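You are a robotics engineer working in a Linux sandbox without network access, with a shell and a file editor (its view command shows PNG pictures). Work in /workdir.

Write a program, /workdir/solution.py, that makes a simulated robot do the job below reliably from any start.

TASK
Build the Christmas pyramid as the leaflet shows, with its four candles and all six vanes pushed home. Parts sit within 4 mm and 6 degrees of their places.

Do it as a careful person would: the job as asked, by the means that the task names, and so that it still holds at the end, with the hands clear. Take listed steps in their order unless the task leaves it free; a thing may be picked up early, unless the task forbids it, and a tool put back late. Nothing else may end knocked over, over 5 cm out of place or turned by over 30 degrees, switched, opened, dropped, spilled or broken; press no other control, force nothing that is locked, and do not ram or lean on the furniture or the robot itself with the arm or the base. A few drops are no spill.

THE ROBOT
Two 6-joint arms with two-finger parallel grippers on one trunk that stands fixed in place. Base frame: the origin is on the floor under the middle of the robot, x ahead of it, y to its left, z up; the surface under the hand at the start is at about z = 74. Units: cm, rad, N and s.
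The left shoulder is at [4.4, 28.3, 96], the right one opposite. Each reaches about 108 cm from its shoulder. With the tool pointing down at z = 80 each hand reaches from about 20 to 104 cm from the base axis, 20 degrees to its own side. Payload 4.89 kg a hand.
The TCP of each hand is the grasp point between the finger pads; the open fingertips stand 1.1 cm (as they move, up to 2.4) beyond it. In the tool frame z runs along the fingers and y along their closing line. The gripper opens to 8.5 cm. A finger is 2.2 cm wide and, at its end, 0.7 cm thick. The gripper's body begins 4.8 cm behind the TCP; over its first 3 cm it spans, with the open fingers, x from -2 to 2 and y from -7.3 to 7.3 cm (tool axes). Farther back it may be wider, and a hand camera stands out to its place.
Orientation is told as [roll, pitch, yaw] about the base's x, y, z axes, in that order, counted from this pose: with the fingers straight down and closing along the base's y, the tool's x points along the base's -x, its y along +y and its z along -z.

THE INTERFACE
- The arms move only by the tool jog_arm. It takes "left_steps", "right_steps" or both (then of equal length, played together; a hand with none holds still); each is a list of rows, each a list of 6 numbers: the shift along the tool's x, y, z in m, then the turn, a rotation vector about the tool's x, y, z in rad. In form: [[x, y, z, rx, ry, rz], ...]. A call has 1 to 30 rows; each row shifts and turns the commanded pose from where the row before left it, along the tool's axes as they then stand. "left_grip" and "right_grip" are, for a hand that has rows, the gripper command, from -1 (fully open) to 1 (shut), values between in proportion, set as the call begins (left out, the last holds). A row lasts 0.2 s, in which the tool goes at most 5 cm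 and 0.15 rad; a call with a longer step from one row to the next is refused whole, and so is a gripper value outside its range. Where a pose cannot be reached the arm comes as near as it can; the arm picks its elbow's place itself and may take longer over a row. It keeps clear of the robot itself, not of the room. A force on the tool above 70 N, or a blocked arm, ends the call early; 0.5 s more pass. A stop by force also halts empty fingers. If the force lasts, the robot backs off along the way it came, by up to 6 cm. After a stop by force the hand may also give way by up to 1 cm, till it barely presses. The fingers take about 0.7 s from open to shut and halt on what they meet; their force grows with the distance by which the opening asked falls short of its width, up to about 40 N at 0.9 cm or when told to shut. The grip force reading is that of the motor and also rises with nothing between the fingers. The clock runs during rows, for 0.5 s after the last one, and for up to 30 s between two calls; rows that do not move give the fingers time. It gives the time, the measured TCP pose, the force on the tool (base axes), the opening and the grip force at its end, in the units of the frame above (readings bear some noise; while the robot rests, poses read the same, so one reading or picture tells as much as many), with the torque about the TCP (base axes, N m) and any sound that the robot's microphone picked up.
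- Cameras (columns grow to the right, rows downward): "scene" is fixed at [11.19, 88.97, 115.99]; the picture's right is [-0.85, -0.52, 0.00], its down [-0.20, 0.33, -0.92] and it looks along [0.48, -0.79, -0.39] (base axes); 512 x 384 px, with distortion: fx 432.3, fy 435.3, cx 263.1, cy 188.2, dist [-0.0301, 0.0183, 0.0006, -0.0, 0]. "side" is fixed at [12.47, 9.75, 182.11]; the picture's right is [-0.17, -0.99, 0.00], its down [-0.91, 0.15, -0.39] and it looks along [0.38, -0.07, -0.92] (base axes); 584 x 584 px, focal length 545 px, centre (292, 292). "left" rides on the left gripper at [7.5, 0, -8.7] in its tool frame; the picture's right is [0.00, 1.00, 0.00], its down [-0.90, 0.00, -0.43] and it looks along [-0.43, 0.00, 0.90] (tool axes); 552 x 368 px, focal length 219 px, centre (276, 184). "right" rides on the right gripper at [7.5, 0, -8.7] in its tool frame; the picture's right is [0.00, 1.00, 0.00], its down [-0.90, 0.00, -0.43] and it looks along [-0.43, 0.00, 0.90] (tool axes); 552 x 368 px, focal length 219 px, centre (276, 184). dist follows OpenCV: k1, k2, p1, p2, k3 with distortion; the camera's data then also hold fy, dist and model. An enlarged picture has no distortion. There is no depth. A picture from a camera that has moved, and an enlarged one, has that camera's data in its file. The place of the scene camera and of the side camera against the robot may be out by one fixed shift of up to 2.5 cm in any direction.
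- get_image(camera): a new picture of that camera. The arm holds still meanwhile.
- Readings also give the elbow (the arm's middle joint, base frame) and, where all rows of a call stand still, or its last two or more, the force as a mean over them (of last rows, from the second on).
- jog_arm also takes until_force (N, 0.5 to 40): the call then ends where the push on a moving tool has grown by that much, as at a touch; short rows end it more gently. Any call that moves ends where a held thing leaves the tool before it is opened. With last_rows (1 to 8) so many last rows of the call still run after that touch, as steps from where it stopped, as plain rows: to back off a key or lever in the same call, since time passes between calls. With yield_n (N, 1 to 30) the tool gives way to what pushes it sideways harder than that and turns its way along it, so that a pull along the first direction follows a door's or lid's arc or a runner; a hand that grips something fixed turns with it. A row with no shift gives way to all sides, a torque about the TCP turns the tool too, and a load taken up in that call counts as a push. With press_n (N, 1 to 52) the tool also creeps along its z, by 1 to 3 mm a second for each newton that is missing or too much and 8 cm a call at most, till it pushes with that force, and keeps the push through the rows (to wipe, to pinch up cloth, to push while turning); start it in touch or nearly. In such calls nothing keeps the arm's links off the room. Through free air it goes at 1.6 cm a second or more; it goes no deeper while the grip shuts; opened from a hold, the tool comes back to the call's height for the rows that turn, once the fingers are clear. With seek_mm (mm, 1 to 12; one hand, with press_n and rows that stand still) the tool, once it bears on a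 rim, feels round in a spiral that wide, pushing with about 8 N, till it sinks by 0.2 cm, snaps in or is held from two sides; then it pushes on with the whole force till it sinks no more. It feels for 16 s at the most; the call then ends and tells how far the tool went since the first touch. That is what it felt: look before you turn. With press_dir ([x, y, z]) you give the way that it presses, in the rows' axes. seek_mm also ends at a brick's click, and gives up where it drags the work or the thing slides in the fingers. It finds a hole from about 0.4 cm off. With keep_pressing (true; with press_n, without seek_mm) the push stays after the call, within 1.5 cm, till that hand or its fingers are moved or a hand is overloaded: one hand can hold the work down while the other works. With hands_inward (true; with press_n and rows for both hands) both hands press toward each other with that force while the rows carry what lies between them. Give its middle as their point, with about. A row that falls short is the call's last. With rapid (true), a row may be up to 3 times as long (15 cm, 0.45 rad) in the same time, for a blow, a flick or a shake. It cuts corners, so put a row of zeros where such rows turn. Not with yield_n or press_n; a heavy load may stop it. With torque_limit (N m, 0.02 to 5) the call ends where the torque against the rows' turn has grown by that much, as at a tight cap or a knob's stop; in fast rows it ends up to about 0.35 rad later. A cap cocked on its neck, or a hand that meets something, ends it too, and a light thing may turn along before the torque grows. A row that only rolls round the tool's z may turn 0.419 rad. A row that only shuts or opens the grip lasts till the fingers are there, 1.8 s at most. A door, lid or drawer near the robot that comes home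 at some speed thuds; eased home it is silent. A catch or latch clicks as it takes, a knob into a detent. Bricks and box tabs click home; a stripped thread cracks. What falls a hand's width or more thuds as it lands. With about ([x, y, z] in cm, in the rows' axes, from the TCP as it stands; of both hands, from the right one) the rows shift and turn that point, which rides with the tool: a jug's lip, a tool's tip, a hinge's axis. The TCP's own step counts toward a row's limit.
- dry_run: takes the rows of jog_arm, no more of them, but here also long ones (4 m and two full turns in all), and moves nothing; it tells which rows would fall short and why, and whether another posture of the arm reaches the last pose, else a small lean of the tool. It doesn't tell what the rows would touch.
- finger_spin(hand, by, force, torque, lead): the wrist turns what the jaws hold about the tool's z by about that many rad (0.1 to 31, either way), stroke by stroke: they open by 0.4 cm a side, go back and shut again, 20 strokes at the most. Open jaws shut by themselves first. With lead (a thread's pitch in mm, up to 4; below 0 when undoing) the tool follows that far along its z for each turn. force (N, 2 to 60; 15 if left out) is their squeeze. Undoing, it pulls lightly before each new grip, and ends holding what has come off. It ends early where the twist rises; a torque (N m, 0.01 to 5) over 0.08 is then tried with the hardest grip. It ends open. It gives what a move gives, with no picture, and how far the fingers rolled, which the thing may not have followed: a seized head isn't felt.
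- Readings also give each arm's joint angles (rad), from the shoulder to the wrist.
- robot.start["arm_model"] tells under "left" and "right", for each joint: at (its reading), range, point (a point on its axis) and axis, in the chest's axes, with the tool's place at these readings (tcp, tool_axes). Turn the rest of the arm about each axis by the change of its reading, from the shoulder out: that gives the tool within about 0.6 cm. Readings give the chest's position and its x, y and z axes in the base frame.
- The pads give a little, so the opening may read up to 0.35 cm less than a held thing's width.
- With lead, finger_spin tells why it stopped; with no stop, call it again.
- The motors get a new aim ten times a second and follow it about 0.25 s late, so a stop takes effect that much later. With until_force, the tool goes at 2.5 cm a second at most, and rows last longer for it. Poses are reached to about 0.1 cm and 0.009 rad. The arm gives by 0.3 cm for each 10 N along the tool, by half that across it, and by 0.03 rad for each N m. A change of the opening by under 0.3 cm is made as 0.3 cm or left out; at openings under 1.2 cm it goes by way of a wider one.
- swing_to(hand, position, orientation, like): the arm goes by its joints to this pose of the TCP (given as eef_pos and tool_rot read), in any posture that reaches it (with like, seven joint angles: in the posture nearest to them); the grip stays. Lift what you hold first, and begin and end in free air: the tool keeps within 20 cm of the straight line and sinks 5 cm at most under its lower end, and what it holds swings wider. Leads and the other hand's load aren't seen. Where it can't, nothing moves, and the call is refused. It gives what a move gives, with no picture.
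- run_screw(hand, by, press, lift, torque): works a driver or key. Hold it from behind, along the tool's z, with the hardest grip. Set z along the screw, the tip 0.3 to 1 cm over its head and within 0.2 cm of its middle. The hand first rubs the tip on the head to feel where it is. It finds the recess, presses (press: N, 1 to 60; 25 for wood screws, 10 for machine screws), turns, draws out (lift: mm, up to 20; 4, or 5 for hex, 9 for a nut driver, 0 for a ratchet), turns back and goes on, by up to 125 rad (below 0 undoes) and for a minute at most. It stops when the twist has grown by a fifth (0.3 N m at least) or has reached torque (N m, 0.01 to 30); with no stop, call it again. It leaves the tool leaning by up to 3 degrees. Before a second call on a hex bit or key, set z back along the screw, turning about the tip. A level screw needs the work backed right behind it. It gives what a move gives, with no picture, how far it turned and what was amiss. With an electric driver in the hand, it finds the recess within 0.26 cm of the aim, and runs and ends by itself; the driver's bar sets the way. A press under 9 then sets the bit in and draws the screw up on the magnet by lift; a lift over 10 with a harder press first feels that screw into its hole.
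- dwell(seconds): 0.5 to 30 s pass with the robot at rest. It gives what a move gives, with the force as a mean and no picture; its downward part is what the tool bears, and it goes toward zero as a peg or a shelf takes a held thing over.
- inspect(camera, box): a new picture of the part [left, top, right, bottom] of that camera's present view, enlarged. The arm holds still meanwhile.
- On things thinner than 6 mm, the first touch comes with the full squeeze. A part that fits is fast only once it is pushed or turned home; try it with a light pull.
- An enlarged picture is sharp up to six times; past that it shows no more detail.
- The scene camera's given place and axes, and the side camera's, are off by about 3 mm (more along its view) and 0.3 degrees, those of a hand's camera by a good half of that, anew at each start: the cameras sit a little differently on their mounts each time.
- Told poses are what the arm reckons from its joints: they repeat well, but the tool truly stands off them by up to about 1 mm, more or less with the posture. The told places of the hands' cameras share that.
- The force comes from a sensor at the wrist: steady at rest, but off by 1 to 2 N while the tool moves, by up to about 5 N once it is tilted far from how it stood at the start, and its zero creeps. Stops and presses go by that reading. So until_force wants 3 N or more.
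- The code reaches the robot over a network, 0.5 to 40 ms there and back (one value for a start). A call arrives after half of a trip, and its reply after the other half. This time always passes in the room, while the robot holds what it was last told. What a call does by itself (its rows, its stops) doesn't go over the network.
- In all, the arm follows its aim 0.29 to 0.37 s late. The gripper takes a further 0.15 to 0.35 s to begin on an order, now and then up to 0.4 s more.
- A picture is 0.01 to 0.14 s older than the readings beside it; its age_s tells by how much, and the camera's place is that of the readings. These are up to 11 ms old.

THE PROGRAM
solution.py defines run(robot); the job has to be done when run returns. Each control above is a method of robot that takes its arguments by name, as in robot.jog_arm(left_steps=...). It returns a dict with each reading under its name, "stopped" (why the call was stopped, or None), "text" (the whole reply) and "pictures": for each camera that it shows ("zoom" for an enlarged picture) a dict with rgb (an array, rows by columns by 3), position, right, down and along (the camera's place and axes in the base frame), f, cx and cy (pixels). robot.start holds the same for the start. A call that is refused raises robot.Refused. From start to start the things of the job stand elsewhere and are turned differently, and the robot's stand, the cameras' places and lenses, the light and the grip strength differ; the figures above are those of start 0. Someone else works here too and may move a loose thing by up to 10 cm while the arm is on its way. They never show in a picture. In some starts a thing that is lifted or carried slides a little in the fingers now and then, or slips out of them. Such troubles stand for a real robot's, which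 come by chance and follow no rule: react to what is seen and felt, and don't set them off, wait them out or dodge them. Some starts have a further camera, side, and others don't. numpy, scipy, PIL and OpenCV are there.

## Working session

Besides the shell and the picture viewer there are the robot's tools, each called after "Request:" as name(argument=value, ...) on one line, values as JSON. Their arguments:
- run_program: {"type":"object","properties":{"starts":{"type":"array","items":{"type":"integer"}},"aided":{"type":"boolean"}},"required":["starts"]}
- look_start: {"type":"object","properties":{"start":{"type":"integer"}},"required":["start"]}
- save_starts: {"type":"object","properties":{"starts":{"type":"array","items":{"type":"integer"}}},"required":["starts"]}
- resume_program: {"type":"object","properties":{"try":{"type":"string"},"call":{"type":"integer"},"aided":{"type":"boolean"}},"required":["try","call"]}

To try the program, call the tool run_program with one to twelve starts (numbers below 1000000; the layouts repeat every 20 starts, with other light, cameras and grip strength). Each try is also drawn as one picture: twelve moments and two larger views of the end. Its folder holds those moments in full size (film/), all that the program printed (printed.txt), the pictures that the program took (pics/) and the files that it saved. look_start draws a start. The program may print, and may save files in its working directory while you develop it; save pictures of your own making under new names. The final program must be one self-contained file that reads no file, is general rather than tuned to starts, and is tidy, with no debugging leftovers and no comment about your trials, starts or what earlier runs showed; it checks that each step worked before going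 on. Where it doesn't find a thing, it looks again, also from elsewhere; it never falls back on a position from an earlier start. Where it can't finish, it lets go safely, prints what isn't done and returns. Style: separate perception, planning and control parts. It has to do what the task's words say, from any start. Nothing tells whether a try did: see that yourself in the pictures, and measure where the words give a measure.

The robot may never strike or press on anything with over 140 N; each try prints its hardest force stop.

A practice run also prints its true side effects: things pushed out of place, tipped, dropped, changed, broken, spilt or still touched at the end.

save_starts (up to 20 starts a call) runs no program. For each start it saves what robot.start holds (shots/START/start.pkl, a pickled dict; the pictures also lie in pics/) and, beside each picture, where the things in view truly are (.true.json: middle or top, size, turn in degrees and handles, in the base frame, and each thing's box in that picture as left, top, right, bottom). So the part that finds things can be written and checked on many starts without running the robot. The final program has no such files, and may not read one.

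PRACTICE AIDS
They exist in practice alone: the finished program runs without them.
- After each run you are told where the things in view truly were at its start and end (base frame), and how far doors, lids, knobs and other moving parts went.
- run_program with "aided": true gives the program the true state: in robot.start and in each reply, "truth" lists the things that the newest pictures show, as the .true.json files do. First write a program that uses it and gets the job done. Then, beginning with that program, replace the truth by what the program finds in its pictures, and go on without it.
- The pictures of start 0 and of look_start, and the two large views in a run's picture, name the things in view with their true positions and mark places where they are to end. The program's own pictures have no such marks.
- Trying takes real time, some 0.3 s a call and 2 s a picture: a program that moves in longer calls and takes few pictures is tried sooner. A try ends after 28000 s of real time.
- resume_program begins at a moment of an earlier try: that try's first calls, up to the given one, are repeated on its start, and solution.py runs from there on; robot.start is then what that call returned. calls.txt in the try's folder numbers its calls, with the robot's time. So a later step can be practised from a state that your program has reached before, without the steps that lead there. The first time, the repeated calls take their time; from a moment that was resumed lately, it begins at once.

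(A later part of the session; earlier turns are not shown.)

```bash
cd /workdir; cat src/d_fit.py src/e_find.py
```

```text
# ======================================================================================
# Perception: fitting the models to the edges in pictures
# ======================================================================================

FAINT = 1.5         # edges weaker than this are grain
PIXEL_NOISE = 1.5
DIRECTIONS = 8      # edges are sorted into so many directions


class View:
    """A picture from a hand's camera, with where the hands stood for it."""

    def __init__(self, picture, tool, mount, hands):
        self.tool, self.mount, self.hands = Link(tool), mount, hands
        self.rgb = np.asarray(picture["rgb"])
        self.size = np.array(self.rgb.shape[1::-1])
        self.focal, self.centre = picture["f"], np.array([picture["cx"], picture["cy"]]) - 0.5
        lab = cv2.cvtColor(self.rgb.astype(np.float32) / 255, cv2.COLOR_RGB2Lab)
        self.lab = cv2.GaussianBlur(lab, (0, 0), 0.8)
        self.chances = None

    @property
    def pose(self):
        return self.tool.offset @ self.mount.offset

    @property
    def eye(self):
        return self.pose[:3, 3]

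    def project(self, points):
        local = carry(inverse(self.pose), points)
        return self.centre + self.focal * local[..., :2] / np.maximum(local[..., 2:], 1e-3)

    def within(self, pixels, border=3):
        return np.all((pixels > border) & (pixels < self.size - 1 - border), axis=-1)

    def scale(self, point):
        """Pixels to the cm at that point."""
        return self.focal / np.linalg.norm(point - self.eye)

    def sees(self, points, things):
        seen = self.within(self.project(points))
        for thing in [*self.hands, *things]:
            seen[seen] = ~thing.hides(self.eye, points[seen])
        return seen

    def edge_distance(self):
        """For each direction of an edge, how far each pixel lies from such an edge."""
        du, dv = (cv2.Sobel(self.lab, cv2.CV_32F, *order, scale=1 / 8) for order in ((1, 0), (0, 1)))
        uu, uv, vv = (cv2.GaussianBlur(np.sum(a * b, axis=2), (0, 0), 0.8)
                      for a, b in ((du, du), (du, dv), (dv, dv)))
        angle, strength = np.arctan2(2 * uv, uu - vv) / 2, np.sqrt(np.hypot(uu - vv, 2 * uv))
        ridge = cv2.Canny((20 * strength * np.cos(angle)).astype(np.int16),
                          (20 * strength * np.sin(angle)).astype(np.int16), 20 * FAINT, 30 * FAINT, L2gradient=True)
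        maps = []
        for k in range(DIRECTIONS):
            alike = np.abs(wrap(angle - k * np.pi / DIRECTIONS, np.pi)) < np.pi / DIRECTIONS
            maps.append(cv2.distanceTransform(np.uint8(~alike | (ridge == 0)), cv2.DIST_L2, 3))
        return np.array(maps)

    def lookup(self, maps, layers, pixels):
        u, v = np.moveaxis(np.clip(np.rint(pixels), 0, self.size - 1).astype(int), -1, 0)
        return maps[layers, v, u]

    def edges_near(self, pixels, normals, window):
        """For each pixel, how far along its normal the likeliest edge lies, and its strength."""
        steps = np.arange(-window - 1.5, window + 1.6, 0.5)
        line = pixels[:, None] + normals[:, None] * steps[:, None]
        along = normals[:, None, ::-1] * (-1, 1)
        profile = sum(cv2.remap(self.lab, (line + aside * along).astype(np.float32), None,
                                cv2.INTER_LINEAR, borderMode=cv2.BORDER_REPLICATE)
                      for aside in (-1.5, 0, 1.5)) / 3
        slope = np.linalg.norm(profile[:, 2:] - profile[:, :-2], axis=2)
        before, here, after, steps = slope[:, :-2], slope[:, 1:-1], slope[:, 2:], steps[2:-2]
        merit = (here >= before) * (here > after) * here / (here + 3) * np.exp(-1.4 * (steps / window) ** 2)
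        best = np.arange(len(pixels)), merit.argmax(axis=1)
        bend = np.minimum(before[best] - 2 * here[best] + after[best], -1e-6)
        offset = steps[best[1]] + 0.5 * np.clip(0.5 * (before[best] - after[best]) / bend, -1, 1)
        return offset, np.where(merit[best] > 0, here[best], 0)


class Outline:
    """The edges of a thing that a view should show, in the thing's own frame."""

    def __init__(self, view, thing, things, spacing):
        self.view, self.thing = view, thing
        eye = carry(inverse(thing.pose), view.eye)
        points, tangents, outer = thing.kind.shape.contour(eye, spacing / view.scale(thing.middle))
        seen = view.sees(carry(thing.pose, points), {thing, *things})
        self.points, self.tangents, self.outer = points[seen], tangents[seen], outer[seen]

    def __len__(self):
        return len(self.points)

    def in_picture(self):
        """The points in the room, their pixels and the edges' normals there."""
        T = self.thing.pose
        points = carry(T, self.points)
        pixels = self.view.project(points)
        along = unit(self.view.project(carry(T, self.points + 0.01 * self.tangents)) - pixels)
        return points, pixels, along[:, ::-1] * (-1, 1)

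    def nearness(self, tolerance, pixels=None):
        """How many of the points have a like edge within that many pixels, the nearer ones counting more."""
        _, own, normals = self.in_picture()
        layers = np.rint(np.arctan2(normals[:, 1], normals[:, 0]) * DIRECTIONS / np.pi).astype(int) % DIRECTIONS
        distance = self.view.lookup(self.view.edge_distance, layers, own if pixels is None else pixels)
        return np.sum(np.maximum(0, 1 - distance / max(tolerance, 2.0)), axis=-1)


def outlines(views, shown, things, spacing=4.0):
    """What the views should show of some things; one that hangs on a view's tool is in that view alone."""
    tools = [view.tool for view in views]
    found = (Outline(view, thing, things, spacing) for view in views for thing in shown
             if thing.parent is view.tool or thing.parent not in tools)
    return [outline for outline in found if len(outline) > 3]


class Slack:
    """How far a link may be from where it is believed: three shifts and three turns of a frame."""

    def __init__(self, link, shifts, twists, frame=None):
        self.link, self.start = link, link.offset
        self.spread = np.maximum(np.r_[np.ones(3) * shifts, np.ones(3) * twists], 1e-5)
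        self.pivot = np.eye(4) if frame is None else inverse(link.pose) @ frame
        self.taken = np.zeros(6)

    def take(self, amounts):
        self.taken = amounts
        self.link.offset = rigid(self.start @ self.pivot @ pose(amounts[:3], turn(amounts[3:])) @ inverse(self.pivot))

    def acts_on(self, outline):
        """The frame in which the link moves the outline against its camera, and the sign."""
        view = outline.view
        if self.link is view.mount:
            return view.pose @ self.pivot, -1
        sign = (self.link in outline.thing.chain()) - (self.link is view.tool)
        return self.link.pose @ self.pivot, sign


def fit(views, shown, slacks, things, windows=(5, 4, 3, 2.5, 2, 2)):
    """Moves the links within their slack till the models' edges lie on those in the pictures."""
    stiffness = np.concatenate([slack.spread for slack in slacks]) ** -2.0
    for index, window in enumerate(windows):
        if index % 3 == 0:
            drawn = outlines(views, shown, things)
        taken = np.concatenate([slack.taken for slack in slacks])
        matrix, pull = np.diag(stiffness), -stiffness * taken
        for outline in drawn:
            view = outline.view
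            points, pixels, normals = outline.in_picture()
            offset, strength = view.edges_near(pixels, normals, window)
            weight = (strength > FAINT) * strength / (strength + 3) / PIXEL_NOISE ** 2
            weight *= np.clip(1 - (offset / (1.1 * window)) ** 2, 0, 1) ** 2
            depth = (points - view.eye) @ view.pose[:3, 2]
            gradient = np.column_stack([view.focal * normals, -np.sum(normals * (pixels - view.centre), axis=1)])
            gradient = gradient @ view.pose[:3, :3].T / depth[:, None]
            jacobian = np.zeros((len(points), len(taken)))
            for k, slack in enumerate(slacks):
                frame, sign = slack.acts_on(outline)
                if sign:
                    lever = np.cross(points - frame[:3, 3], gradient)
                    jacobian[:, 6 * k:6 * k + 6] = sign * np.hstack([gradient @ frame[:3, :3], lever @ frame[:3, :3]])
            matrix += jacobian.T @ (jacobian * weight[:, None])
            pull += jacobian.T @ (weight * offset)
        for slack, amounts in zip(slacks, (taken + np.linalg.solve(matrix, pull)).reshape(-1, 6)):
            slack.take(amounts)


def scan(views, shown, slack, things, rounds=4, tries=600):
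    """Tries many places within one slack and moves its link to the one where most edges agree."""
    drawn = outlines(views, shown, things, spacing=7.0)
    reach = max([np.abs(moved_pixels(outline, slack, np.diag(slack.spread)) - outline.in_picture()[1]).mean(axis=1).max()
                 for outline in drawn], default=0)
    dice = np.random.default_rng(0)
    seeds, spread = slack.taken[None], slack.spread
    for _ in range(rounds):
        trials = np.vstack([seeds, seeds[dice.integers(len(seeds), size=tries)] + spread * dice.normal(size=(tries, 6))])
        near = sum(outline.nearness(0.5 * reach, moved_pixels(outline, slack, trials - slack.taken)) for outline in drawn)
        score = near / (1 + sum(map(len, drawn))) - 0.004 * np.sum((trials / slack.spread) ** 2, axis=1)
        seeds, spread, reach = trials[np.argsort(-score)[:12]], spread * 0.45, reach * 0.45
    slack.take(seeds[0])


def moved_pixels(outline, slack, amounts):
    """Where the outline's points would appear for each row of further small moves of the link."""
    frame, sign = slack.acts_on(outline)
    points = carry(outline.thing.pose, outline.points) - frame[:3, 3]
    turned = Rotation.from_rotvec(sign * amounts[:, 3:] @ frame[:3, :3].T).as_matrix()
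    places = frame[:3, 3] + sign * amounts[:, :3] @ frame[:3, :3].T
    return outline.view.project(points @ turned.transpose(0, 2, 1) + places[:, None])


def edge_support(views, thing, things):
    """The share of the thing's visible silhouette that has an edge right under it."""
    hits = []
    for outline in outlines(views, [thing], things):
        _, pixels, normals = outline.in_picture()
        offset, strength = outline.view.edges_near(pixels, normals, 3.0)
        tolerance = max(0.9, 0.035 * outline.view.scale(thing.middle))
        hits.extend(((np.abs(offset) < tolerance) & (strength > FAINT))[outline.outer])
    return np.sum(hits) / (len(hits) + 2)


# ======================================================================================
# Perception: finding things by their colours
# ======================================================================================

# Each paint's log(R/G), log(G/B) and log brightness against the table's, then their spreads.
PAINTS = np.array([
    (0.00, 0.00, 0.00, 0.035, 0.035, 0.35),    # TABLE
    (0.21, 0.23, 0.10, 0.035, 0.045, 0.40),    # RACK
    (0.49, 0.39, -0.14, 0.045, 0.06, 0.25),    # PLATE
    (0.44, 0.32, -0.45, 0.075, 0.08, 0.28),    # DARK
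    (0.34, 0.48, 0.20, 0.050, 0.09, 0.35),     # PALE
    (1.10, 0.17, -0.30, 0.330, 0.11, 0.40),    # RED
    (0.12, 0.115, 0.40, 0.04, 0.04, 0.35),    # WHITE
    (-0.28, 0.50, -0.45, 0.120, 0.14, 0.35),   # GREEN
    (0.45, 0.92, -0.30, 0.120, 0.28, 0.45),    # BRASS
    (0.15, 0.15, -0.85, 0.080, 0.08, 0.28),    # BLACK
    (0.165, 0.18, 0.62, 0.03, 0.035, 0.22),    # PAPER
], np.float32)
KINDRED = {DARK: PLATE, PLATE: DARK, WHITE: PAPER, PAPER: WHITE}   # paints that shade makes alike
CELL = 0.5
WORK_AREA = np.array([(12.0, -72.0), (105.0, 78.0)])


def tones(view):
    r, g, b = np.moveaxis(np.log(cv2.GaussianBlur(view.rgb.astype(np.float32), (0, 0), 0.9) + 8), 2, 0)
    return np.dstack([r - g, g - b, (r + g + b) / 3])


def table_tone(views):
    """The commonest colour over the middle of the work area, as one camera shows it."""
    spots = np.array(list(itertools.product(np.arange(40, 80, 1.5), np.arange(-45, 55, 1.5), [TABLE_TOP])))
    found = np.vstack([view.lookup(tones(view)[None], 0, view.project(spots[view.sees(spots, [])])) for view in views])
    sample = found[::len(found) // 400 + 1]
    alike = np.linalg.norm(found[:, None, :2] - sample[:, :2], axis=2) < 0.04
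    return np.median(found[alike[:, alike.sum(axis=0).argmax()]], axis=0)


def paint_chances(view):
    """For each paint, how likely each pixel shows it."""
    if view.chances is None:
        tone = tones(view) - view.mount.table_tone
        likely = np.array([(1 + np.sum(((tone - paint[:3]) / paint[3:]) ** 2, axis=2) / 8) ** -5 for paint in PAINTS])
        view.chances = likely / (likely.sum(axis=0) + 0.004)
    return view.chances


def colour_support(views, thing, things):
    """How much of the thing's visible surface has one of its own colours."""
    shape, hits = thing.kind.shape, []
    paints = np.unique([*shape.paints, *(KINDRED.get(paint, paint) for paint in set(shape.paints))])
    pick = np.flatnonzero(shape.paints != GREEN)[::len(shape.points) // 300 + 1]
    points, normals = thing.points[pick], shape.normals[pick] @ thing.pose[:3, :3].T
    for view in views:
        facing = points[np.sum(unit(view.eye - points) * normals, axis=1) > 0.4]
        pixels = view.project(facing[view.sees(facing, {thing, *things})])
        hits.extend(view.lookup(paint_chances(view), paints[:, None], pixels).sum(axis=0))
    return np.sum(hits) / (len(hits) + 1)


def support(views, thing, things):
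    """From 0 to 1, how well the pictures bear out that the thing is there."""
    return edge_support(views, thing, things) * min(1.0, colour_support(views, thing, things) / 0.6)


class Evidence:
    """What colour the views give to each cell of the space over the table."""

    def __init__(self, views, things):
        self.views, self.layers = views, {}
        self.size = tuple(int(n) for n in (WORK_AREA[1] - WORK_AREA[0]) / CELL)
        self.weights = [self._unexplained(view, things) for view in views]
        blue = np.uint8(self.layer(TABLE, 0) > 0.5)
        patches = cv2.findContours(cv2.morphologyEx(blue, cv2.MORPH_OPEN, np.ones((7, 7))),
                                   cv2.RETR_EXTERNAL, cv2.CHAIN_APPROX_SIMPLE)[0]
        self.on_table = np.zeros_like(blue)
        if patches:
            largest = max(map(cv2.contourArea, patches))
            outline = np.vstack([patch for patch in patches if cv2.contourArea(patch) > 0.15 * largest])
            cv2.fillConvexPoly(self.on_table, cv2.convexHull(outline), 1)
        self.inland = CELL * cv2.distanceTransform(np.pad(self.on_table, 1), cv2.DIST_L2, 3)[1:-1, 1:-1]
        self.on_table = cv2.dilate(self.on_table, np.ones((9, 9)))

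    def is_on_table(self, points, margin):
        """Whether all the points lie over the table, that far from its edges."""
        i, j = np.clip(np.rint((points[:, :2] - WORK_AREA[0]) / CELL).astype(int), 0, np.subtract(self.size, 1)).T
        return self.inland[j, i].min() > margin

    @staticmethod
    def _unexplained(view, things):
        """For each paint, the pixels that no known thing of that paint accounts for; then those not behind a hand."""
        free = np.ones((len(PAINTS) + 1, *view.size[::-1]), np.uint8)
        for thing in [*things, *view.hands]:
            points, paints = thing.points, thing.kind.shape.paints
            depth = (points - view.eye) @ view.pose[:3, 2]
            pixels = view.project(points)
            keep = (depth > 3) & view.within(pixels, -20)
            radii = np.ceil(0.6 * thing.kind.shape.grain * view.focal / depth[keep]).astype(int)
            for pixel, radius, paint in zip(np.rint(pixels[keep]).astype(int).tolist(), radii.tolist(), paints[keep]):
                cv2.circle(free[-1 if thing in view.hands else paint], pixel, radius, 0, -1)
        return free

    def layer(self, paint, storey):
        """The mean chance of a paint over the views, in one level slice of cells."""
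        if (paint, storey) not in self.layers:
            total, count = 0, 0
            for view, free in zip(self.views, self.weights):
                corner = (*WORK_AREA[0], TABLE_TOP + storey * CELL)
                lens = np.array([[view.focal, 0, view.centre[0]], [0, view.focal, view.centre[1]], [0, 0, 1]])
                to_pixels = lens @ view.pose[:3, :3].T @ np.column_stack([CELL * X, CELL * Y, corner - view.eye])
                both = np.dstack([paint_chances(view)[paint] * free[paint] * free[-1], free[-1]])
                both = cv2.warpPerspective(both, to_pixels, self.size, flags=cv2.INTER_LINEAR | cv2.WARP_INVERSE_MAP)
                total, count = total + both[..., 0], count + both[..., 1]
            self.layers[paint, storey] = (total + 0.05) / (count + 0.25)
        return self.layers[paint, storey]

    def _scores(self, points, paints, weights):
        """The weighted evidence for some coloured points, shifted to every cell of the table."""
        columns, rows = self.size
        score = np.zeros((rows, columns), np.float32)
        for (i, j, storey), paint, weight in zip(np.rint(points / CELL).astype(int).tolist(), paints, weights):
            source = self.layer(paint, storey)[max(j, 0):rows + min(j, 0), max(i, 0):columns + min(i, 0)]
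            score[max(-j, 0):rows + min(-j, 0), max(-i, 0):columns + min(-i, 0)] += np.float32(weight) * source
        return score * self.on_table

    def candidates(self, kind, count):
        """The likeliest poses of a thing of that kind, best first."""
        found = []
        for up in kind.rests:
            points, paints, weights, lowest = template(kind, up)
            for yaw, floor in itertools.product(yaws(kind, up), kind.floors):
                T = pose((0, 0, floor - lowest)) @ spin(Z, yaw)
                score = self._scores(carry(T, points), paints, weights)
                for _ in range(min(count, 5)):
                    _, best, _, cell = cv2.minMaxLoc(score)
                    place = (*(WORK_AREA[0] + CELL * np.array(cell)), TABLE_TOP)
                    found.append((best, shifted(T, place) @ pose(R=shortest_turn(up, Z)) @ pose(-kind.middle)))
                    cv2.circle(score, cell, int(3 / CELL), 0, -1)
        chosen = []
        for best, T in sorted(found, key=lambda item: -item[0]):
            if best > 0.15 and len(chosen) < count:
                if all(pose_gap(kind, T, other) > max(1.1, 0.15 * kind.radius) for other in chosen):
                    chosen.append(T)
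        return chosen


def yaws(kind, up):
    """The turns worth trying for a thing that lies with that side up."""
    upright = up[2] > 0.999
    if kind is LEAFLET:     # it faces its reader
        return deg(np.arange(-45, 46, 3))
    if upright and (kind.round or kind is HUB):
        return [0.0]
    period = np.pi if upright and len(kind.twins) > 1 else 2 * np.pi
    return np.linspace(0, period, int(period * min(kind.radius, 16) / 1.1), endpoint=False)


def template(kind, up):
    """Points in and round a thing that lies with that side up, about its middle, with their paints and weights."""
    shape, R = kind.shape, shortest_turn(up, Z)
    points, normals = (shape.points - kind.middle) @ R.T, shape.normals @ R.T
    lowest = points[:, 2].min()
    dice = np.random.default_rng(0)
    height = points[:, 2] - lowest if kind.flat else np.zeros(len(points))
    inside = np.flatnonzero((normals[:, 2] > -0.4) & (height < 7))
    share = np.bincount(shape.paints[inside])[shape.paints[inside]] ** -0.5
    inside = dice.choice(inside, 90, p=share / share.sum())
    beside = points + (2.0 if kind.flat else 1.2) * unit(normals * (1, 1, 0))
    clear = (np.abs(normals[:, 2] - 0.2) < 0.6) & (height < 2) & (cKDTree(points).query(beside)[0] > 0.9)
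    outside = dice.choice(np.flatnonzero(clear), 50)
    return (np.vstack([points[inside] - 0.25 * normals[inside], beside[outside]]),
            shape.paints[np.r_[inside, outside]], np.r_[np.full(90, 1 / 90), np.full(50, -0.7 / 50)], lowest)


def pose_gap(kind, A, B):
    """How far the points of a thing lie from each other in two poses, its symmetry aside."""
    points = kind.shape.points[::len(kind.shape.points) // 40]
    if kind.round:
        points = points * Z
    return min(np.linalg.norm(carry(A @ twin, points) - carry(B, points), axis=1).max() for twin in kind.twins)


def loose_slack(thing, shift):
    """The slack of a thing that lies about: one that lies flat only slides and turns."""
    twist = min(shift / thing.kind.radius, 0.3)
    frame = pose(thing.middle)
    if thing.kind.flat:
        return Slack(thing, (shift, shift, 0.1), (0, 0, twist), frame)
    return Slack(thing, (shift, shift, 0.6 * shift), twist, frame)


def settle_on(views, thing, things, shift):
    """Fits a thing that is about that far from where it is believed; gives the pictures' support."""
    slack = loose_slack(thing, shift)
    scan(views, [thing], slack, things)
    fit(views, [thing], [slack], things)
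    return support(views, thing, things)


def overlaps(thing, things):
    """Whether the thing would take up the room of another."""
    points = thing.points[::3]
    for other in things:
        if np.linalg.norm(other.middle - thing.middle) < other.kind.radius + thing.kind.radius:
            if np.mean(cKDTree(other.points).query(points)[0] < 0.6) > (0.3 if other.kind is thing.kind else 0.7):
                return True
    return False


BORNE_OUT, BARELY_SHOWN = 0.45, 0.3     # levels of support


def is_shown(views, thing, things):
    return sum(map(len, outlines(views, [thing], things))) > 60


def is_doubtful(views, thing, things):
    """Whether the views bear a thing out so poorly that it wants a closer look."""
    if thing.kind.flat or not is_shown(views, thing, things):
        return False
    return support(views, thing, things) < (BARELY_SHOWN if thing.parent else 0.62)


def is_absent(views, thing, things):
    return is_shown(views, thing, things) and support(views, thing, things) < 0.2


def is_still_there(views, thing, things):
    """Fits a thing anew about its known place; one that the views don't show is taken to have stayed."""
    if not is_shown(views, thing, things):
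        return True
    known = thing.offset
    if best_fit(views, thing, things, [loose_slack(thing, 0.3)]) > BORNE_OUT:
        return True
    thing.offset = known
    return False


def find_base(views, base, things):
    """Looks for the base, with what stands on it, all over the table; tells whether it was found."""
    best = (BORNE_OUT, base.offset)
    known, others = base.pose, [thing for thing in things if base not in thing.chain()]
    for T in Evidence(views, others).candidates(BASE, 10):
        base.place(min((T @ twin for twin in BASE.twins), key=lambda T: apart(T, known)[1]))
        best = max(best, (settle_on(views, base, things, 0.6), base.offset), key=lambda item: item[0])
    base.offset = best[1]
    return best[0] > BORNE_OUT


def search(views, kind, count, things):
    """Up to that many things of a kind that the views show, besides the known things."""
    found = []

    def try_places(places):
        tried = [Thing(kind, T) for T in places]
        scores = [settle_on(views, thing, things + found, 0.6) for thing in tried]
        for k in np.argsort(scores)[::-1]:
            if scores[k] > BORNE_OUT and len(found) < count and not overlaps(tried[k], things + found):
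                found.append(tried[k])

    rack, places = RACKED.get(kind, (None, []))
    try_places([thing.pose @ place for thing in things if thing.kind is rack for place in places])
    if len(found) < count:
        try_places(Evidence(views, things + found).candidates(kind, 5 * (count - len(found)) + 3))
    return found


# ======================================================================================
# Perception: measuring from close by
# ======================================================================================

def best_fit(views, thing, things, slacks):
    """Fits a thing within the narrowest of some slacks, unless a wider one explains the pictures better."""
    best = (-1.0, None)
    for slack in slacks:
        slack.link.offset = slack.start
        scan(views, [thing], slack, things)
        fit(views, [thing], [slack], things)
        borne = support(views, thing, things)
        if borne > best[0] + 0.04:
            best = (borne, slack.link.offset)
    slack.link.offset = best[1]
    return best[0]


def locate(views, thing, things):
    """Measures where a loose thing lies; gives the pictures' support.

    From afar a rod looks much the same end for end, and in its rack or on top of it, so these are tried too.
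    """
    slacks = [loose_slack(thing, shift) for shift in (0.25, 0.7, 1.6)]
    if thing.kind in (CANDLE, PILLAR):
        flip = pose(thing.kind.middle) @ spin(X, np.pi) @ pose(-thing.kind.middle)
        thing.offset = shifted(thing.pose, 1.6 * Z) if thing.pose[2, 2] > 0.9 else thing.pose @ flip
        slacks.append(loose_slack(thing, 0.7))
    return best_fit(views, thing, things, slacks)


def grip_slack(part, scale=1.0):
    """The slack of a held part, which can only slide and turn between the pads."""
    return Slack(part, (0.25 * scale, 0.04, 0.25 * scale), (0.015, 0.05 * scale, 0.015),
                 part.parent.pose @ pose((0, 0, 1)))


def seat_slack(seat, twist=0.0):
    shift, tilt = seat.play
    return Slack(seat, shift, (tilt, tilt, twist))


def base_slack(base):
    return Slack(base, (0.15, 0.15, 0.1), (0.002, 0.002, 0.01))


def set_flat(thing):
    thing.offset = pose((*thing.offset[:2, 3], TABLE_TOP)) @ spin(Z, heading(thing.offset[:3, 0]))


def slot_contrast(views, hub, things):
    """How much darker than the wood beside them the hub's open slots look, summed over slots and views."""
    spots = [(0, y, z) for y in (-0.6, 0.6, -0.36, 0, 0.36) for z in (-0.2, 0.05)]
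    total = 0.0
    for view, twin in itertools.product(views, HUB.twins):
        mouth = hub.pose @ twin @ SLOT
        if unit(view.eye - mouth[:3, 3]) @ mouth[:3, 0] > 0.3:
            points = carry(mouth, spots)
            seen = view.sees(points, [thing for thing in things if thing is not hub]).reshape(5, 2).all(axis=1)
            light = view.lookup(view.lab[None, ..., 0], 0, view.project(points)).reshape(5, 2).mean(axis=1) + 2
            if seen[2:].all() and seen[:2].any():
                total += max(0.0, 1 - light[2:].mean() / light[:2][seen[:2]].min()) * seen[:2].mean()
    return total


def turn_rotor(views, seat, things, span):
    """Turns the hub's seat by up to so many degrees, till its vanes and its open slots fit the pictures."""
    vanes = [thing for thing in things if thing.kind is VANE and seat in thing.chain()]
    rotor = [thing for thing in things if seat in thing.chain()]

    def merit(angle, tolerance):
        seat.offset = start @ spin(Z, deg(angle))
        total = slot_contrast(views, seat.part, things) - 0.025 * min(abs(angle), 10)
        for vane in vanes:
            drawn = outlines(views, [vane], rotor, spacing=7.0)
            near = sum(outline.nearness(tolerance * outline.view.scale(vane.middle)) for outline in drawn)
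            total += near / (sum(map(len, drawn)) + 15)
        return total

    start = seat.offset
    coarse = max(np.arange(-span, span + 1, 3.0), key=lambda angle: merit(angle, 0.45))
    fine = max(coarse + np.arange(-2.0, 2.5), key=lambda angle: merit(angle, 0.3))
    seat.offset = start @ spin(Z, deg(fine))


def measure_seat(views, seat, base, things, part):
    """Fits the things that make up a seat, and a part in or near it, to the own and the other hand's view."""
    hosts, slacks = [host.part for host in seat.hosts], [seat_slack(host) for host in seat.hosts]
    if seat.kind is not VANE:
        hosts, slacks = [base, *hosts], [base_slack(base), *slacks]
    sway = Slack(views[1].tool, 0.1, 0.002)
    scan(views[:1], hosts, slacks[0], things)
    scan(views[1:], hosts, sway, things)
    for slack in slacks[1:]:
        scan(views, [slack.link.part], slack, things)
    if seat.kind is VANE:
        fit(views, hosts, [*slacks, sway], things, (8, 6, 4))
        turn_rotor(views, seat.parent, things, 30)
        slacks = [seat_slack(seat.parent, 0.03)]
    loose = Slack(part, 0.15, 0.04) if part.parent is seat else grip_slack(part)
    scan(views, [part], loose, things)
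    fit(views, hosts + [part], [*slacks, sway, loose], things, (8, 6, 4, 3, 2.5, 2, 2, 2))
    if seat.kind is HUB and part is seat.part:
        turn_rotor(views, seat, things, 30)
    return edge_support(views, hosts[0], things), edge_support(views, part, things)


def misfit(seat):
    """How far the seated part stands out of its seat, how far beside it, and its tilt."""
    offset = seat.part.offset
    out = offset[:3, 3] @ seat.way
    tilt = angle_between(offset[:3, :3] @ seat.way, seat.way)
    return out, np.linalg.norm(offset[:3, 3] - out * seat.way), tilt


def is_home(seat):
    out, beside, tilt = misfit(seat)
    return out < (0.17 if seat.kind is VANE else 0.28) and beside < 0.35 and tilt < deg(5.5)
```

```bash
cd /workdir; cat src/f_plan.py
```

```text
# ======================================================================================
# Planning
# ======================================================================================

DOWNWARD = np.diag([-1.0, 1.0, -1.0])     # the tool's axes when its angles read zero
TIGHTEST_ELBOW = 2.77                     # beyond this the arm meets itself


class Arm:
    """Inverse kinematics of one arm, elbow up; a right arm is worked out as its mirror image."""

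    def __init__(self, model, chest):
        self.mirror = np.array([1, np.sign(model["point"][0][1]), 1])
        points = (np.array(model["point"]) + chest) * self.mirror
        across = unit(np.array(model["axis"][1]) * self.mirror) * self.mirror[1]
        self.foot = points[0]
        self.sideways = (points - self.foot) @ across
        flat = points - np.outer(self.sideways, across)
        self.upper, self.fore = np.linalg.norm(flat[3] - flat[1]), np.linalg.norm(flat[4] - flat[3])
        tcp, along = (np.array(model["tcp"]) + chest) * self.mirror, np.array(model["tool_axes"][2]) * self.mirror
        self.hand = (tcp - points[5]) @ along
        self.wrist = np.linalg.norm(tcp - self.hand * along - points[5])
        self.limits = np.delete(np.array(model["range"]), 2, axis=0)
        self.limits[2, 1] = min(self.limits[2, 1], TIGHTEST_ELBOW)

    def _wrist(self, place, z):
        """In the mirrored room: the wrist's centre, the arm's plane and the wrist's middle axis."""
        centre = (place - self.hand * z) * self.mirror
        away = centre - self.foot
        swing = heading(away) - np.arcsin(np.clip(self.sideways[5] / np.hypot(*away[:2]), -1, 1))
        across = level(swing + np.pi / 2)
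        return centre, swing, across, np.cross(z * self.mirror, across)

    def roll(self, T):
        """The last joint's angle."""
        axis, x = self._wrist(T[:3, 3], T[:3, 2])[3], T[:3, 0] * self.mirror
        return np.arctan2(np.cross(axis, x) @ (T[:3, 2] * self.mirror), -axis @ x)

    def rolled(self, T, angle):
        """The pose turned about its z axis till the last joint has that angle."""
        return T @ spin(Z, (self.roll(T) - angle) * self.mirror[1])

    def solve(self, T):
        """How far the joints keep from their limits, and balls (x, y, z, r) that hold the arm; None if out of reach."""
        centre, swing, across, axis = self._wrist(T[:3, 3], T[:3, 2])
        if np.hypot(*(centre - self.foot)[:2]) < abs(self.sideways[5]) + 3 or np.linalg.norm(axis) < 0.4:
            return None
        out, knuckle = level(swing), centre - self.wrist * unit(axis)
        ahead, up = (knuckle - self.foot) @ out, knuckle[2] - self.foot[2]
        cosine = (ahead ** 2 + up ** 2 - self.upper ** 2 - self.fore ** 2) / (2 * self.upper * self.fore)
        if abs(cosine) > 0.985:
            return None
        elbow = np.arccos(cosine)
        lean = np.arctan2(ahead, up) - np.arctan2(self.fore * np.sin(elbow), self.upper + self.fore * cosine)
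        bend = lean + elbow + wrap(np.pi / 2 - np.arctan2(axis @ out, axis[2]))
        joints = np.array([-swing, lean, elbow, bend, np.pi / 2, self.roll(T)])
        margin = np.minimum(joints - self.limits[:, 0], self.limits[:, 1] - joints).min()
        if margin < 0.04:
            return None
        top = self.foot + self.upper * (np.sin(lean) * out + np.cos(lean) * Z)
        corners = np.array([self.foot + self.sideways[1] * across, top + self.sideways[1] * across,
                            top + self.sideways[4] * across, knuckle + (self.sideways[4] - self.sideways[5]) * across,
                            knuckle, centre])
        balls = [(*(a + share * (b - a)), radius)
                 for a, b, radius, count in zip(corners, corners[1:], (6.0, 6.5, 5.0, 5.5, 5.5), (7, 2, 8, 2, 2))
                 for share in np.arange(1, count + 1) / count]
        return margin, np.array([(*corners[0], 7.0), *balls]) * (*self.mirror, 1)


TRUNK = np.array([(0, y, 96, 9.0) for y in range(-36, 37, 6)] + [(0, 0, z, 9.0) for z in (66, 74, 82, 90)])
ROOMY = 4.0     # clearances are not told apart beyond this


class Space:
    """The room as one hand, with what it holds, has to keep clear of it."""

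    def __init__(self, room, hand, ignore=(), other_pose=None, berth=1.5):
        self.hand, self.other, self.berth = hand, room.other(hand), berth
        self.other_pose = self.other.pose if other_pose is None else other_pose
        riding = [thing for thing in room.things if hand.link in thing.chain()]
        standing = [thing for thing in room.things if thing not in riding and thing not in ignore]
        body = gripper_kind(self.other.opening).shape
        grown = [carry(self.other_pose, body.points + gap * body.normals) for gap in (0, berth)]
        self.points = np.vstack(grown + [thing.points for thing in standing])
        self.points = self.points[self.points[:, 2] > TABLE_TOP + 0.3]
        self.tree = cKDTree(self.points)
        self.balls = np.vstack([TRUNK, *(self.other.arm.solve(self.other_pose) or ())[1:]])
        self.load = np.vstack([np.zeros((0, 3))] + [carry(inverse(hand.pose), thing.points) for thing in riding])
        self.load = self.load[thinned(self.load, 0.7)]

    def gripper_clearance(self, T, width):
        """The pads' corners are rounded, so they count as a little farther from the table."""
        boxes = gripper_boxes(width)
        lowest = np.min(np.min(boxes * (T[2, 0], -abs(T[2, 1]), T[2, 2]), axis=1).sum(axis=1)) + 0.15
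        near = self.points[self.tree.query_ball_point(carry(T, (2, 0, -9)), 18)]
        return min(gap_to_hand(near, T, width).min(initial=ROOMY), T[2, 3] + lowest - TABLE_TOP)

    def arm_clearance(self, T):
        """Negative where the pose is out of reach."""
        solved = self.hand.arm.solve(T)
        if solved is None:
            return -ROOMY
        moving, bodies = solved[1][4:], np.vstack([self.balls, solved[1][:9]])
        gaps = [self.tree.query(moving[:, :3], distance_upper_bound=12)[0] - moving[:, 3],
                moving[:, 2] - moving[:, 3] - TABLE_TOP,
                cdist(moving[:, :3], self.balls[:, :3]) - moving[:, 3:] - self.balls[:, 3],
                gap_to_hand(bodies[:, :3], T, OPEN) - bodies[:, 3]]
        return min(gap.min() for gap in gaps)

    def load_clearance(self, T):
        points = carry(T, self.load)
        gaps = [self.tree.query(points, distance_upper_bound=ROOMY + 0.5)[0] - 0.5, points[:, 2] - TABLE_TOP,
                gap_to_hand(points, self.other_pose, self.other.opening) - self.berth,
                cdist(points, self.balls[:, :3]) - self.balls[:, 3] - 1.5]
        return min(gap.min(initial=ROOMY) for gap in gaps)

    def clearance(self, T, width, laden=True):
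        """The least gap round the hand; the arm counts as 1.5 cm bigger."""
        arm = self.arm_clearance(T) - 1.5
        if arm < 0:
            return arm
        return min(arm, self.gripper_clearance(T, width), self.load_clearance(T) if laden else ROOMY)


def box_distances(points, boxes):
    """The distance of each point of the tool frame from each of the hand's boxes, negative inside."""
    points = np.column_stack([points[:, 0], np.abs(points[:, 1]), points[:, 2]])[:, None]
    beyond = np.maximum(boxes[:, 0] - points, points - boxes[:, 1])
    return np.linalg.norm(np.maximum(beyond, 0), axis=2) + np.minimum(beyond.max(axis=2), 0)


def gap_to_hand(points, T, width):
    return box_distances(carry(inverse(T), points), gripper_boxes(width)).min(axis=1)


def stretch(arm, A, B, step):
    """Poses from A to B, easing in and out, with the last joint turning evenly between its limits."""
    start, end = arm.roll(A), arm.roll(B)
    tilt = turn_vector(shortest_turn(A[:3, 2], B[:3, 2]))
    distance, angle = apart(A, B)
    direct = angle < 0.5 and abs(end - start) < 2.5

    def at(share):
        if direct:
            return between(A, B, share)
        T = pose(A[:3, 3] + share * (B[:3, 3] - A[:3, 3]), turn(share * tilt) @ A[:3, :3])
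        return arm.rolled(T, start + share * (end - start))

    fine = np.linspace(0, 1, 2 if direct else 13)
    gaps = np.array([apart(a, b) for a, b in itertools.pairwise(map(at, fine))])
    effort = np.r_[0, np.cumsum(np.maximum(gaps[:, 0] / step, gaps[:, 1] / min(0.125, 0.035 * step)) + 1e-6)]
    count = int(np.ceil(effort[-1] + (1 if effort[-1] > 1 else 0)))
    pace = np.minimum(1, np.minimum(np.arange(1, count + 1), np.arange(count, 0, -1)) / 2)
    return [at(share) for share in np.interp(np.cumsum(pace) / pace.sum() * effort[-1], effort, fine)]


def waypoints(hand, end):
    """Poses by which a hand may leave a pose, or come to it."""
    outward = unit((hand.home[:3, 3] - end[:3, 3]) * (1, 1, 0))
    backed = [end, end @ pose((0, 0, -9)), shifted(end, 9 * outward), shifted(end, 12 * hand.arm.mirror[1] * Y)]
    found = backed[1:] + [shifted(T, rise * Z) for T in backed for rise in (8, 18)]
    found += [shifted(end, rise * Z) for rise in (4, 13, 26, 36)]
    upright = pose(end[:3, 3] * (1, 1, 0) + hand.home[2, 3] * Z, DOWNWARD)
    return found + [hand.arm.rolled(T, hand.arm.roll(end)) for T in (upright, hand.home)]


def route(space, goal, width, step):
    """A free path of the hand to a pose; None if there is none.

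    The path has to gain room as it gets away from its ends. It is the shortest one through
    the ends' waypoints, whose legs are only checked once they are wanted.
    """
    hand = space.hand
    ends = [(T[:3, 3], space.clearance(T, width)) for T in (hand.pose, goal)]
    if ends[1][1] < 0:
        return None

    def roomy(T, margin):
        needs = [margin]
        for place, gap in ends:
            away = np.linalg.norm(T[:3, 3] - place)
            needs.append(min(0.6 * max(gap, 0.1), gap - 0.2 + 0.2 * away) + 0.04 * margin * max(0, away - 4))
        return space.clearance(T, width) >= min(needs)

    for margin in (2.4, 1.0):
        nodes = [hand.pose, goal] + [T for end in (hand.pose, goal) for T in waypoints(hand, end) if roomy(T, margin)]
        places, rolls = np.array([T[:3, 3] for T in nodes]), np.array([hand.arm.roll(T) for T in nodes])
        costs = np.hypot(np.linalg.norm(places[:, None] - places, axis=2), 20 * (rolls[:, None] - rolls)) + 6
        free = set()
        while len(free) < 60:
            before = dijkstra(costs, indices=0, return_predecessors=True)[1]
            chain = [1]
            while before[chain[0]] >= 0:
                chain.insert(0, before[chain[0]])
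            if len(chain) == 1:
                break
            for i, j in itertools.pairwise(chain):
                if (i, j) not in free:
                    poses = stretch(hand.arm, nodes[i], nodes[j], 1.8)
                    if not all(roomy(T, margin) for first in (4, 0, 2, 6, 1, 3, 5, 7) for T in poses[first::8]):
                        costs[i, j] = costs[j, i] = np.inf
                        break
                    free.add((i, j))
            else:
                return [T for i, j in itertools.pairwise(chain) for T in stretch(hand.arm, nodes[i], nodes[j], step)]
    return None


def way_clear(space):
    """A path out of a tight spot, step by step to where the hand has most room."""
    def room_at(T):
        return space.clearance(T, space.hand.opening) + 0.05 * T[2, 3]

    path, steps = [space.hand.pose], 1.2 * np.array(list(itertools.product((0, 1, -1), repeat=3)))
    for _ in range(10):
        path.append(max((shifted(path[-1], step) for step in steps), key=room_at))
    return path


OUTLOOKS = [(26, 65), (26, 48), (26, 32), (32, 48), (32, 32), (32, 18), (39, 35)]    # distance, degrees of elevation


def vantage(room, hand, spots, avoid=()):
    """Poses of the hand, best first, from which its camera sees the spots from a new side."""
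    space, other = Space(room, hand), room.other(hand)
    target = spots.mean(axis=0)
    blockers = room.things + [Thing(gripper_kind(other.opening), other.pose)]
    poses = [hand.pose]
    for (distance, elevation), azimuth in itertools.product(OUTLOOKS, np.arange(0, 2 * np.pi, deg(20))):
        along = np.cos(deg(elevation)) * level(azimuth) - np.sin(deg(elevation)) * Z
        camera = frame_from(target - distance * along, along, np.cross(along, level(azimuth + np.pi / 2)))
        poses.append(camera @ inverse(hand.mount.offset))
    ranked = []
    for T in poses:
        camera = T @ hand.mount.offset
        eye, local = camera[:3, 3], carry(inverse(camera), target)
        if angle_between(local, Z) > deg(14) or local[2] > 40 or space.clearance(T, OPEN) < 2.0:
            continue
        hidden = np.any([thing.hides(eye, spots) for thing in blockers], axis=0)
        fresh = min([np.linalg.norm(np.cross(unit(target - eye), unit(target - seen))) for seen in avoid], default=1)
        travel = apart(hand.pose, T)[0] / 200 + abs(hand.arm.roll(T) - hand.arm.roll(hand.pose)) / 25
        cost = hidden.mean() + 1.5 * max(0, 0.85 - fresh) + max(local[2], 26) / 60
        ranked.append((cost + travel + 0.1 * (T is not poses[0]), T))
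    return [T for _, T in sorted(ranked, key=lambda item: item[0])]


class Grasp:
    """A way to hold a part: the tool's pose in the part's frame, and how far the fingers open for it."""

    def __init__(self, kind, tool, width, cost=0.0, spare=1.8):
        self.tool, self.width, self.cost = tool, width, cost
        self.opening = width + spare
        self.points = carry(inverse(tool), kind.shape.points)
        within = self.points[(np.abs(self.points[:, 0]) < 2) & (np.abs(self.points[:, 1]) < 3)]
        self.standoff = fingertip(self.opening) - within[:, 2].min(initial=2.0) + 1.5

    def fits(self):
        """Whether the part keeps clear of the hand but for the pads."""
        gaps = box_distances(self.points, gripper_boxes(self.width)).min(axis=0)
        return gaps[:4].min() > -0.06 and gaps[4:].min() > 0.3


def holds(leans, depths=(0.6, 1.5, 2.0, 2.4)):
    """Pairs of how far the tool leans, either way, and how far its TCP stays back."""
    return list(itertools.product(sorted({*leans, *(-lean for lean in leans)}), depths))


def rod_holds(width, leans):
    """The holds in which the pads reach past the axis of a lying rod, yet stay off the table."""
    return [hold for lean in leans
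            for hold in holds([lean], [fingertip(width) - (0.4 * width - 1.1 * np.cos(deg(lean))) / np.sin(deg(lean))])]


@functools.lru_cache(maxsize=None)
def grasps(kind, direct=True):
    """The ways to hold a kind of part, best first, its symmetry aside."""
    usual, steep = holds((0, 15, 30, 45, 60)), (45, 60, 75, 90)
    spots = {   # where on the part, how wide it is there, and the holds
        TURNTABLE: [(pose(14.6 * Z), 0.6, usual), (pose(9.2 * Z), 1.56, holds((60, 75), [1.5]))],
        PILLAR: [(pose(8.6 * Z), 2.06, usual)] + [(pose(z * Z), 2.06, rod_holds(2.06, steep)) for z in (7.8, 5.2)],
        CANDLE: [(pose(5.5 * Z), 1.37, usual)] + [(pose(z * Z), 1.37, rod_holds(1.37, steep)) for z in (4.6, 2.2)],
        BEAM: [(pose((x, 0, z)), 2.8, holds(leans, (2.1, 2.4))) for x in (0, 3, -3)
               for z, leans in ((0, (0, 15)), (0.2, [30]), (0.4, [45]))],
        HUB: [(pose(4.3 * Z), 1.49, holds((0, 15, 30, 45, 60), (1.6, 2.0, 2.4)))],
        VANE: [(pose(1.35 * X) @ spin(Z, side), 1.2, holds(leans, (2.0, 2.4)))
               for leans in ([0], (15, 30)) for side in (np.pi, 0)]}[kind]
    if kind is VANE and not direct:     # square to the blade, over the corners of the neck
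        spots = spots + [(pose(1.35 * X) @ spin(X, VANE_PITCH) @ spin(Z, side), 1.5, holds((0, 15), [1.9]))
                         for side in (np.pi, 0)]
    found = [Grasp(kind, spot @ pose(R=DOWNWARD) @ spin(Y, deg(lean)) @ pose((0, 0, -depth)), width,
                   (0.6 if kind is VANE else 0.3) * rank + deg(abs(lean)) + 0.1 * depth + 1.5 * (1.8 - spare), spare)
             for rank, (spot, width, some) in enumerate(spots) for lean, depth in some for spare in (1.8, 0.9)]
    return sorted((grasp for grasp in found if grasp.fits()), key=lambda grasp: grasp.cost)


def likenesses(kind):
    """The moves that leave a part alike to the fingers and to its seat."""
    return turns(Z, 24) if kind.round or kind is HUB else kind.twins


def facing(part, y):
    """The part's pose; if any turn about its axis will do, the one with its y axis nearest to y."""
    return frame_from(part.pose[:3, 3], part.pose[:3, 2], y) if part.kind.round or part.kind is HUB else part.pose


def best_pose(space, frames, grasp, width, approach):
    """Of the part's frames, the one at which the hand has most room and ease, after its cost."""
    hand, best = space.hand, (np.inf, None)
    for frame in frames:
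        T = frame @ grasp.tool
        lean = angle_between(T[:3, 2], -Z)
        solved = lean < deg(66) and hand.arm.solve(T)
        if not solved:
            continue
        cost = lean ** 2 + 0.05 * abs(hand.arm.roll(T)) + 2 * max(0, 0.3 - solved[0])
        if cost >= best[0]:
            continue
        gap = space.clearance(T, width, laden=False)
        for way, share in itertools.product((-grasp.standoff * T[:3, 2], approach), (0.5, 1)):
            if gap > 0.06:
                gap = min(gap, space.clearance(shifted(T, share * way), width, laden=False))
        cost += 0.5 * max(0, 1 - gap / 1.5) + max(0, 1 - gap / 0.3)
        if gap > 0.06 and cost < best[0]:
            best = (cost, frame)
    return best


HOVER = 1.3     # the gap between a part and its seat while they are measured


def best_end(space, seat, grasp):
    """The best of the ways round in which a held part can sit in its seat, after its cost."""
    frames = [seat.pose @ twin for twin in likenesses(seat.kind)]
    return best_pose(space, frames, grasp, grasp.width + 1.2, (seat.depth + HOVER) * seat.outward)


def way_out(part, seat):
    """The move that frees a part from a hole that it may stand in."""
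    axis = part.pose[:3, :3] @ seat.way
    axis *= np.sign(axis[2])
    racked = axis[2] > np.sin(deg(8)) and part.pose[2, 3] > TABLE_TOP + 2 if part.kind is VANE else axis[2] > 0.98
    return (axis if racked else Z) * max(3.3, seat.depth + 0.8)


def choose(room, parts, seat, park=0, direct=True):
    """The hand, part, grasp and part's frame by which the seat is filled most easily, with the other hand parked.

    Parts near the seat go first, before the pyramid grows over them. Unless the grasp
    has to be direct, it only needs to get the part off the table.
    """
    best, ends = (np.inf,), {}
    pairs = [(np.linalg.norm(part.middle - hand.home[:3, 3]) / 40 + apart(part.pose, seat.pose)[0] / 20, hand, part)
             for hand in room.hands for part in parts]
    for distance, hand, part in sorted(pairs, key=lambda pair: pair[0]):
        space, lift = Space(room, hand, [part], room.other(hand).parks[park]), way_out(part, seat)
        distance += 2.0 * (space.tree.query(part.points + lift)[0].min() < 0.7)
        frames = [facing(part, np.cross(Z, part.pose[:3, 2] + 1e-3 * X)) @ twin for twin in likenesses(part.kind)]
        for grasp in grasps(part.kind, direct):
            cost = distance + grasp.cost * (1 if direct else 0.2)
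            if cost >= best[0]:
                break
            ease, frame = best_pose(space, frames, grasp, grasp.opening, lift)
            cost += ease
            if direct and cost < best[0]:
                if (hand, grasp) not in ends:
                    ends[hand, grasp] = best_end(space, seat, grasp)[0]
                cost += ends[hand, grasp]
            if cost < best[0]:
                best = (cost, hand, part, grasp, frame)
    return best[1:]


def resting_poses(room, hand):
    """Poses of a hand at which what it holds rests on a free spot of the table, as upright as can be."""
    part, space = room.held(hand), Space(room, hand, other_pose=room.other(hand).home)
    spots = np.array(list(itertools.product(range(26, 92, 4), range(-48, 64, 4), [TABLE_TOP])))
    spots = spots[[room.table.is_on_table(spot[None], part.kind.radius + 4) for spot in spots]]
    room_at = np.minimum(space.tree.query(spots)[0] - part.kind.radius, 7)
    spots = spots[np.argsort(np.linalg.norm(spots - hand.pose[:3, 3], axis=1) / 15 - room_at)[:12]]
    for rest in part.kind.rests:
        up = max(((part.pose @ twin)[:3, :3] @ rest for twin in likenesses(part.kind)), key=lambda v: v[2])
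        for spot, twin in itertools.product(spots, turns(Z, 8)):
            T = twin @ pose(R=shortest_turn(up, Z) @ hand.pose[:3, :3])
            points = carry(T @ part.offset, part.kind.shape.points)
            T = shifted(T, spot - (*points[:, :2].mean(axis=0), points[:, 2].min()))
            if (angle_between(T[:3, 2], -Z) < deg(62) and space.clearance(shifted(T, 3 * Z), hand.opening) > 1.5
                    and space.clearance(shifted(T, 0.3 * Z), part.grasp.width + 1.2, laden=False) > 0.1):
                yield T


def best_drag(room, part):
    """The hand, its pose with the shut fingertips on a lying part, and the level move that gives the part most room."""
    points, best = part.points, (0.0,)
    near = points[np.linalg.norm((points - part.middle)[:, :2], axis=1) < 0.8]
    top = (*part.middle[:2], near[:, 2].max())
    for hand in room.hands:
        space = Space(room, hand, [part], room.other(hand).home)
        for way in 6 * circle(24):
            gaps = [space.tree.query(points + share * way)[0].min() for share in (0, 0.15, 0.3, 0.6, 1)]
            if min(gaps) < gaps[0] - 0.15 or sum(gaps) <= best[0] or not room.table.is_on_table(points + way, 4):
                continue
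            for lean, yaw in itertools.product(deg([0, 25, -25]), deg([0, 180, 90, -90, 45, -45, 135, -135])):
                R = turn(Z * (heading(way) + yaw)) @ DOWNWARD @ turn(Y * lean)
                T = pose(top, R) @ pose((0, 0, -fingertip(0)))
                if all(space.clearance(shifted(T, offset), 0.0) > 0.1 for offset in (0 * Z, way / 2, way, 2 * Z)):
                    best = (sum(gaps), hand, T, way)
                    break
    return best[1:]
```

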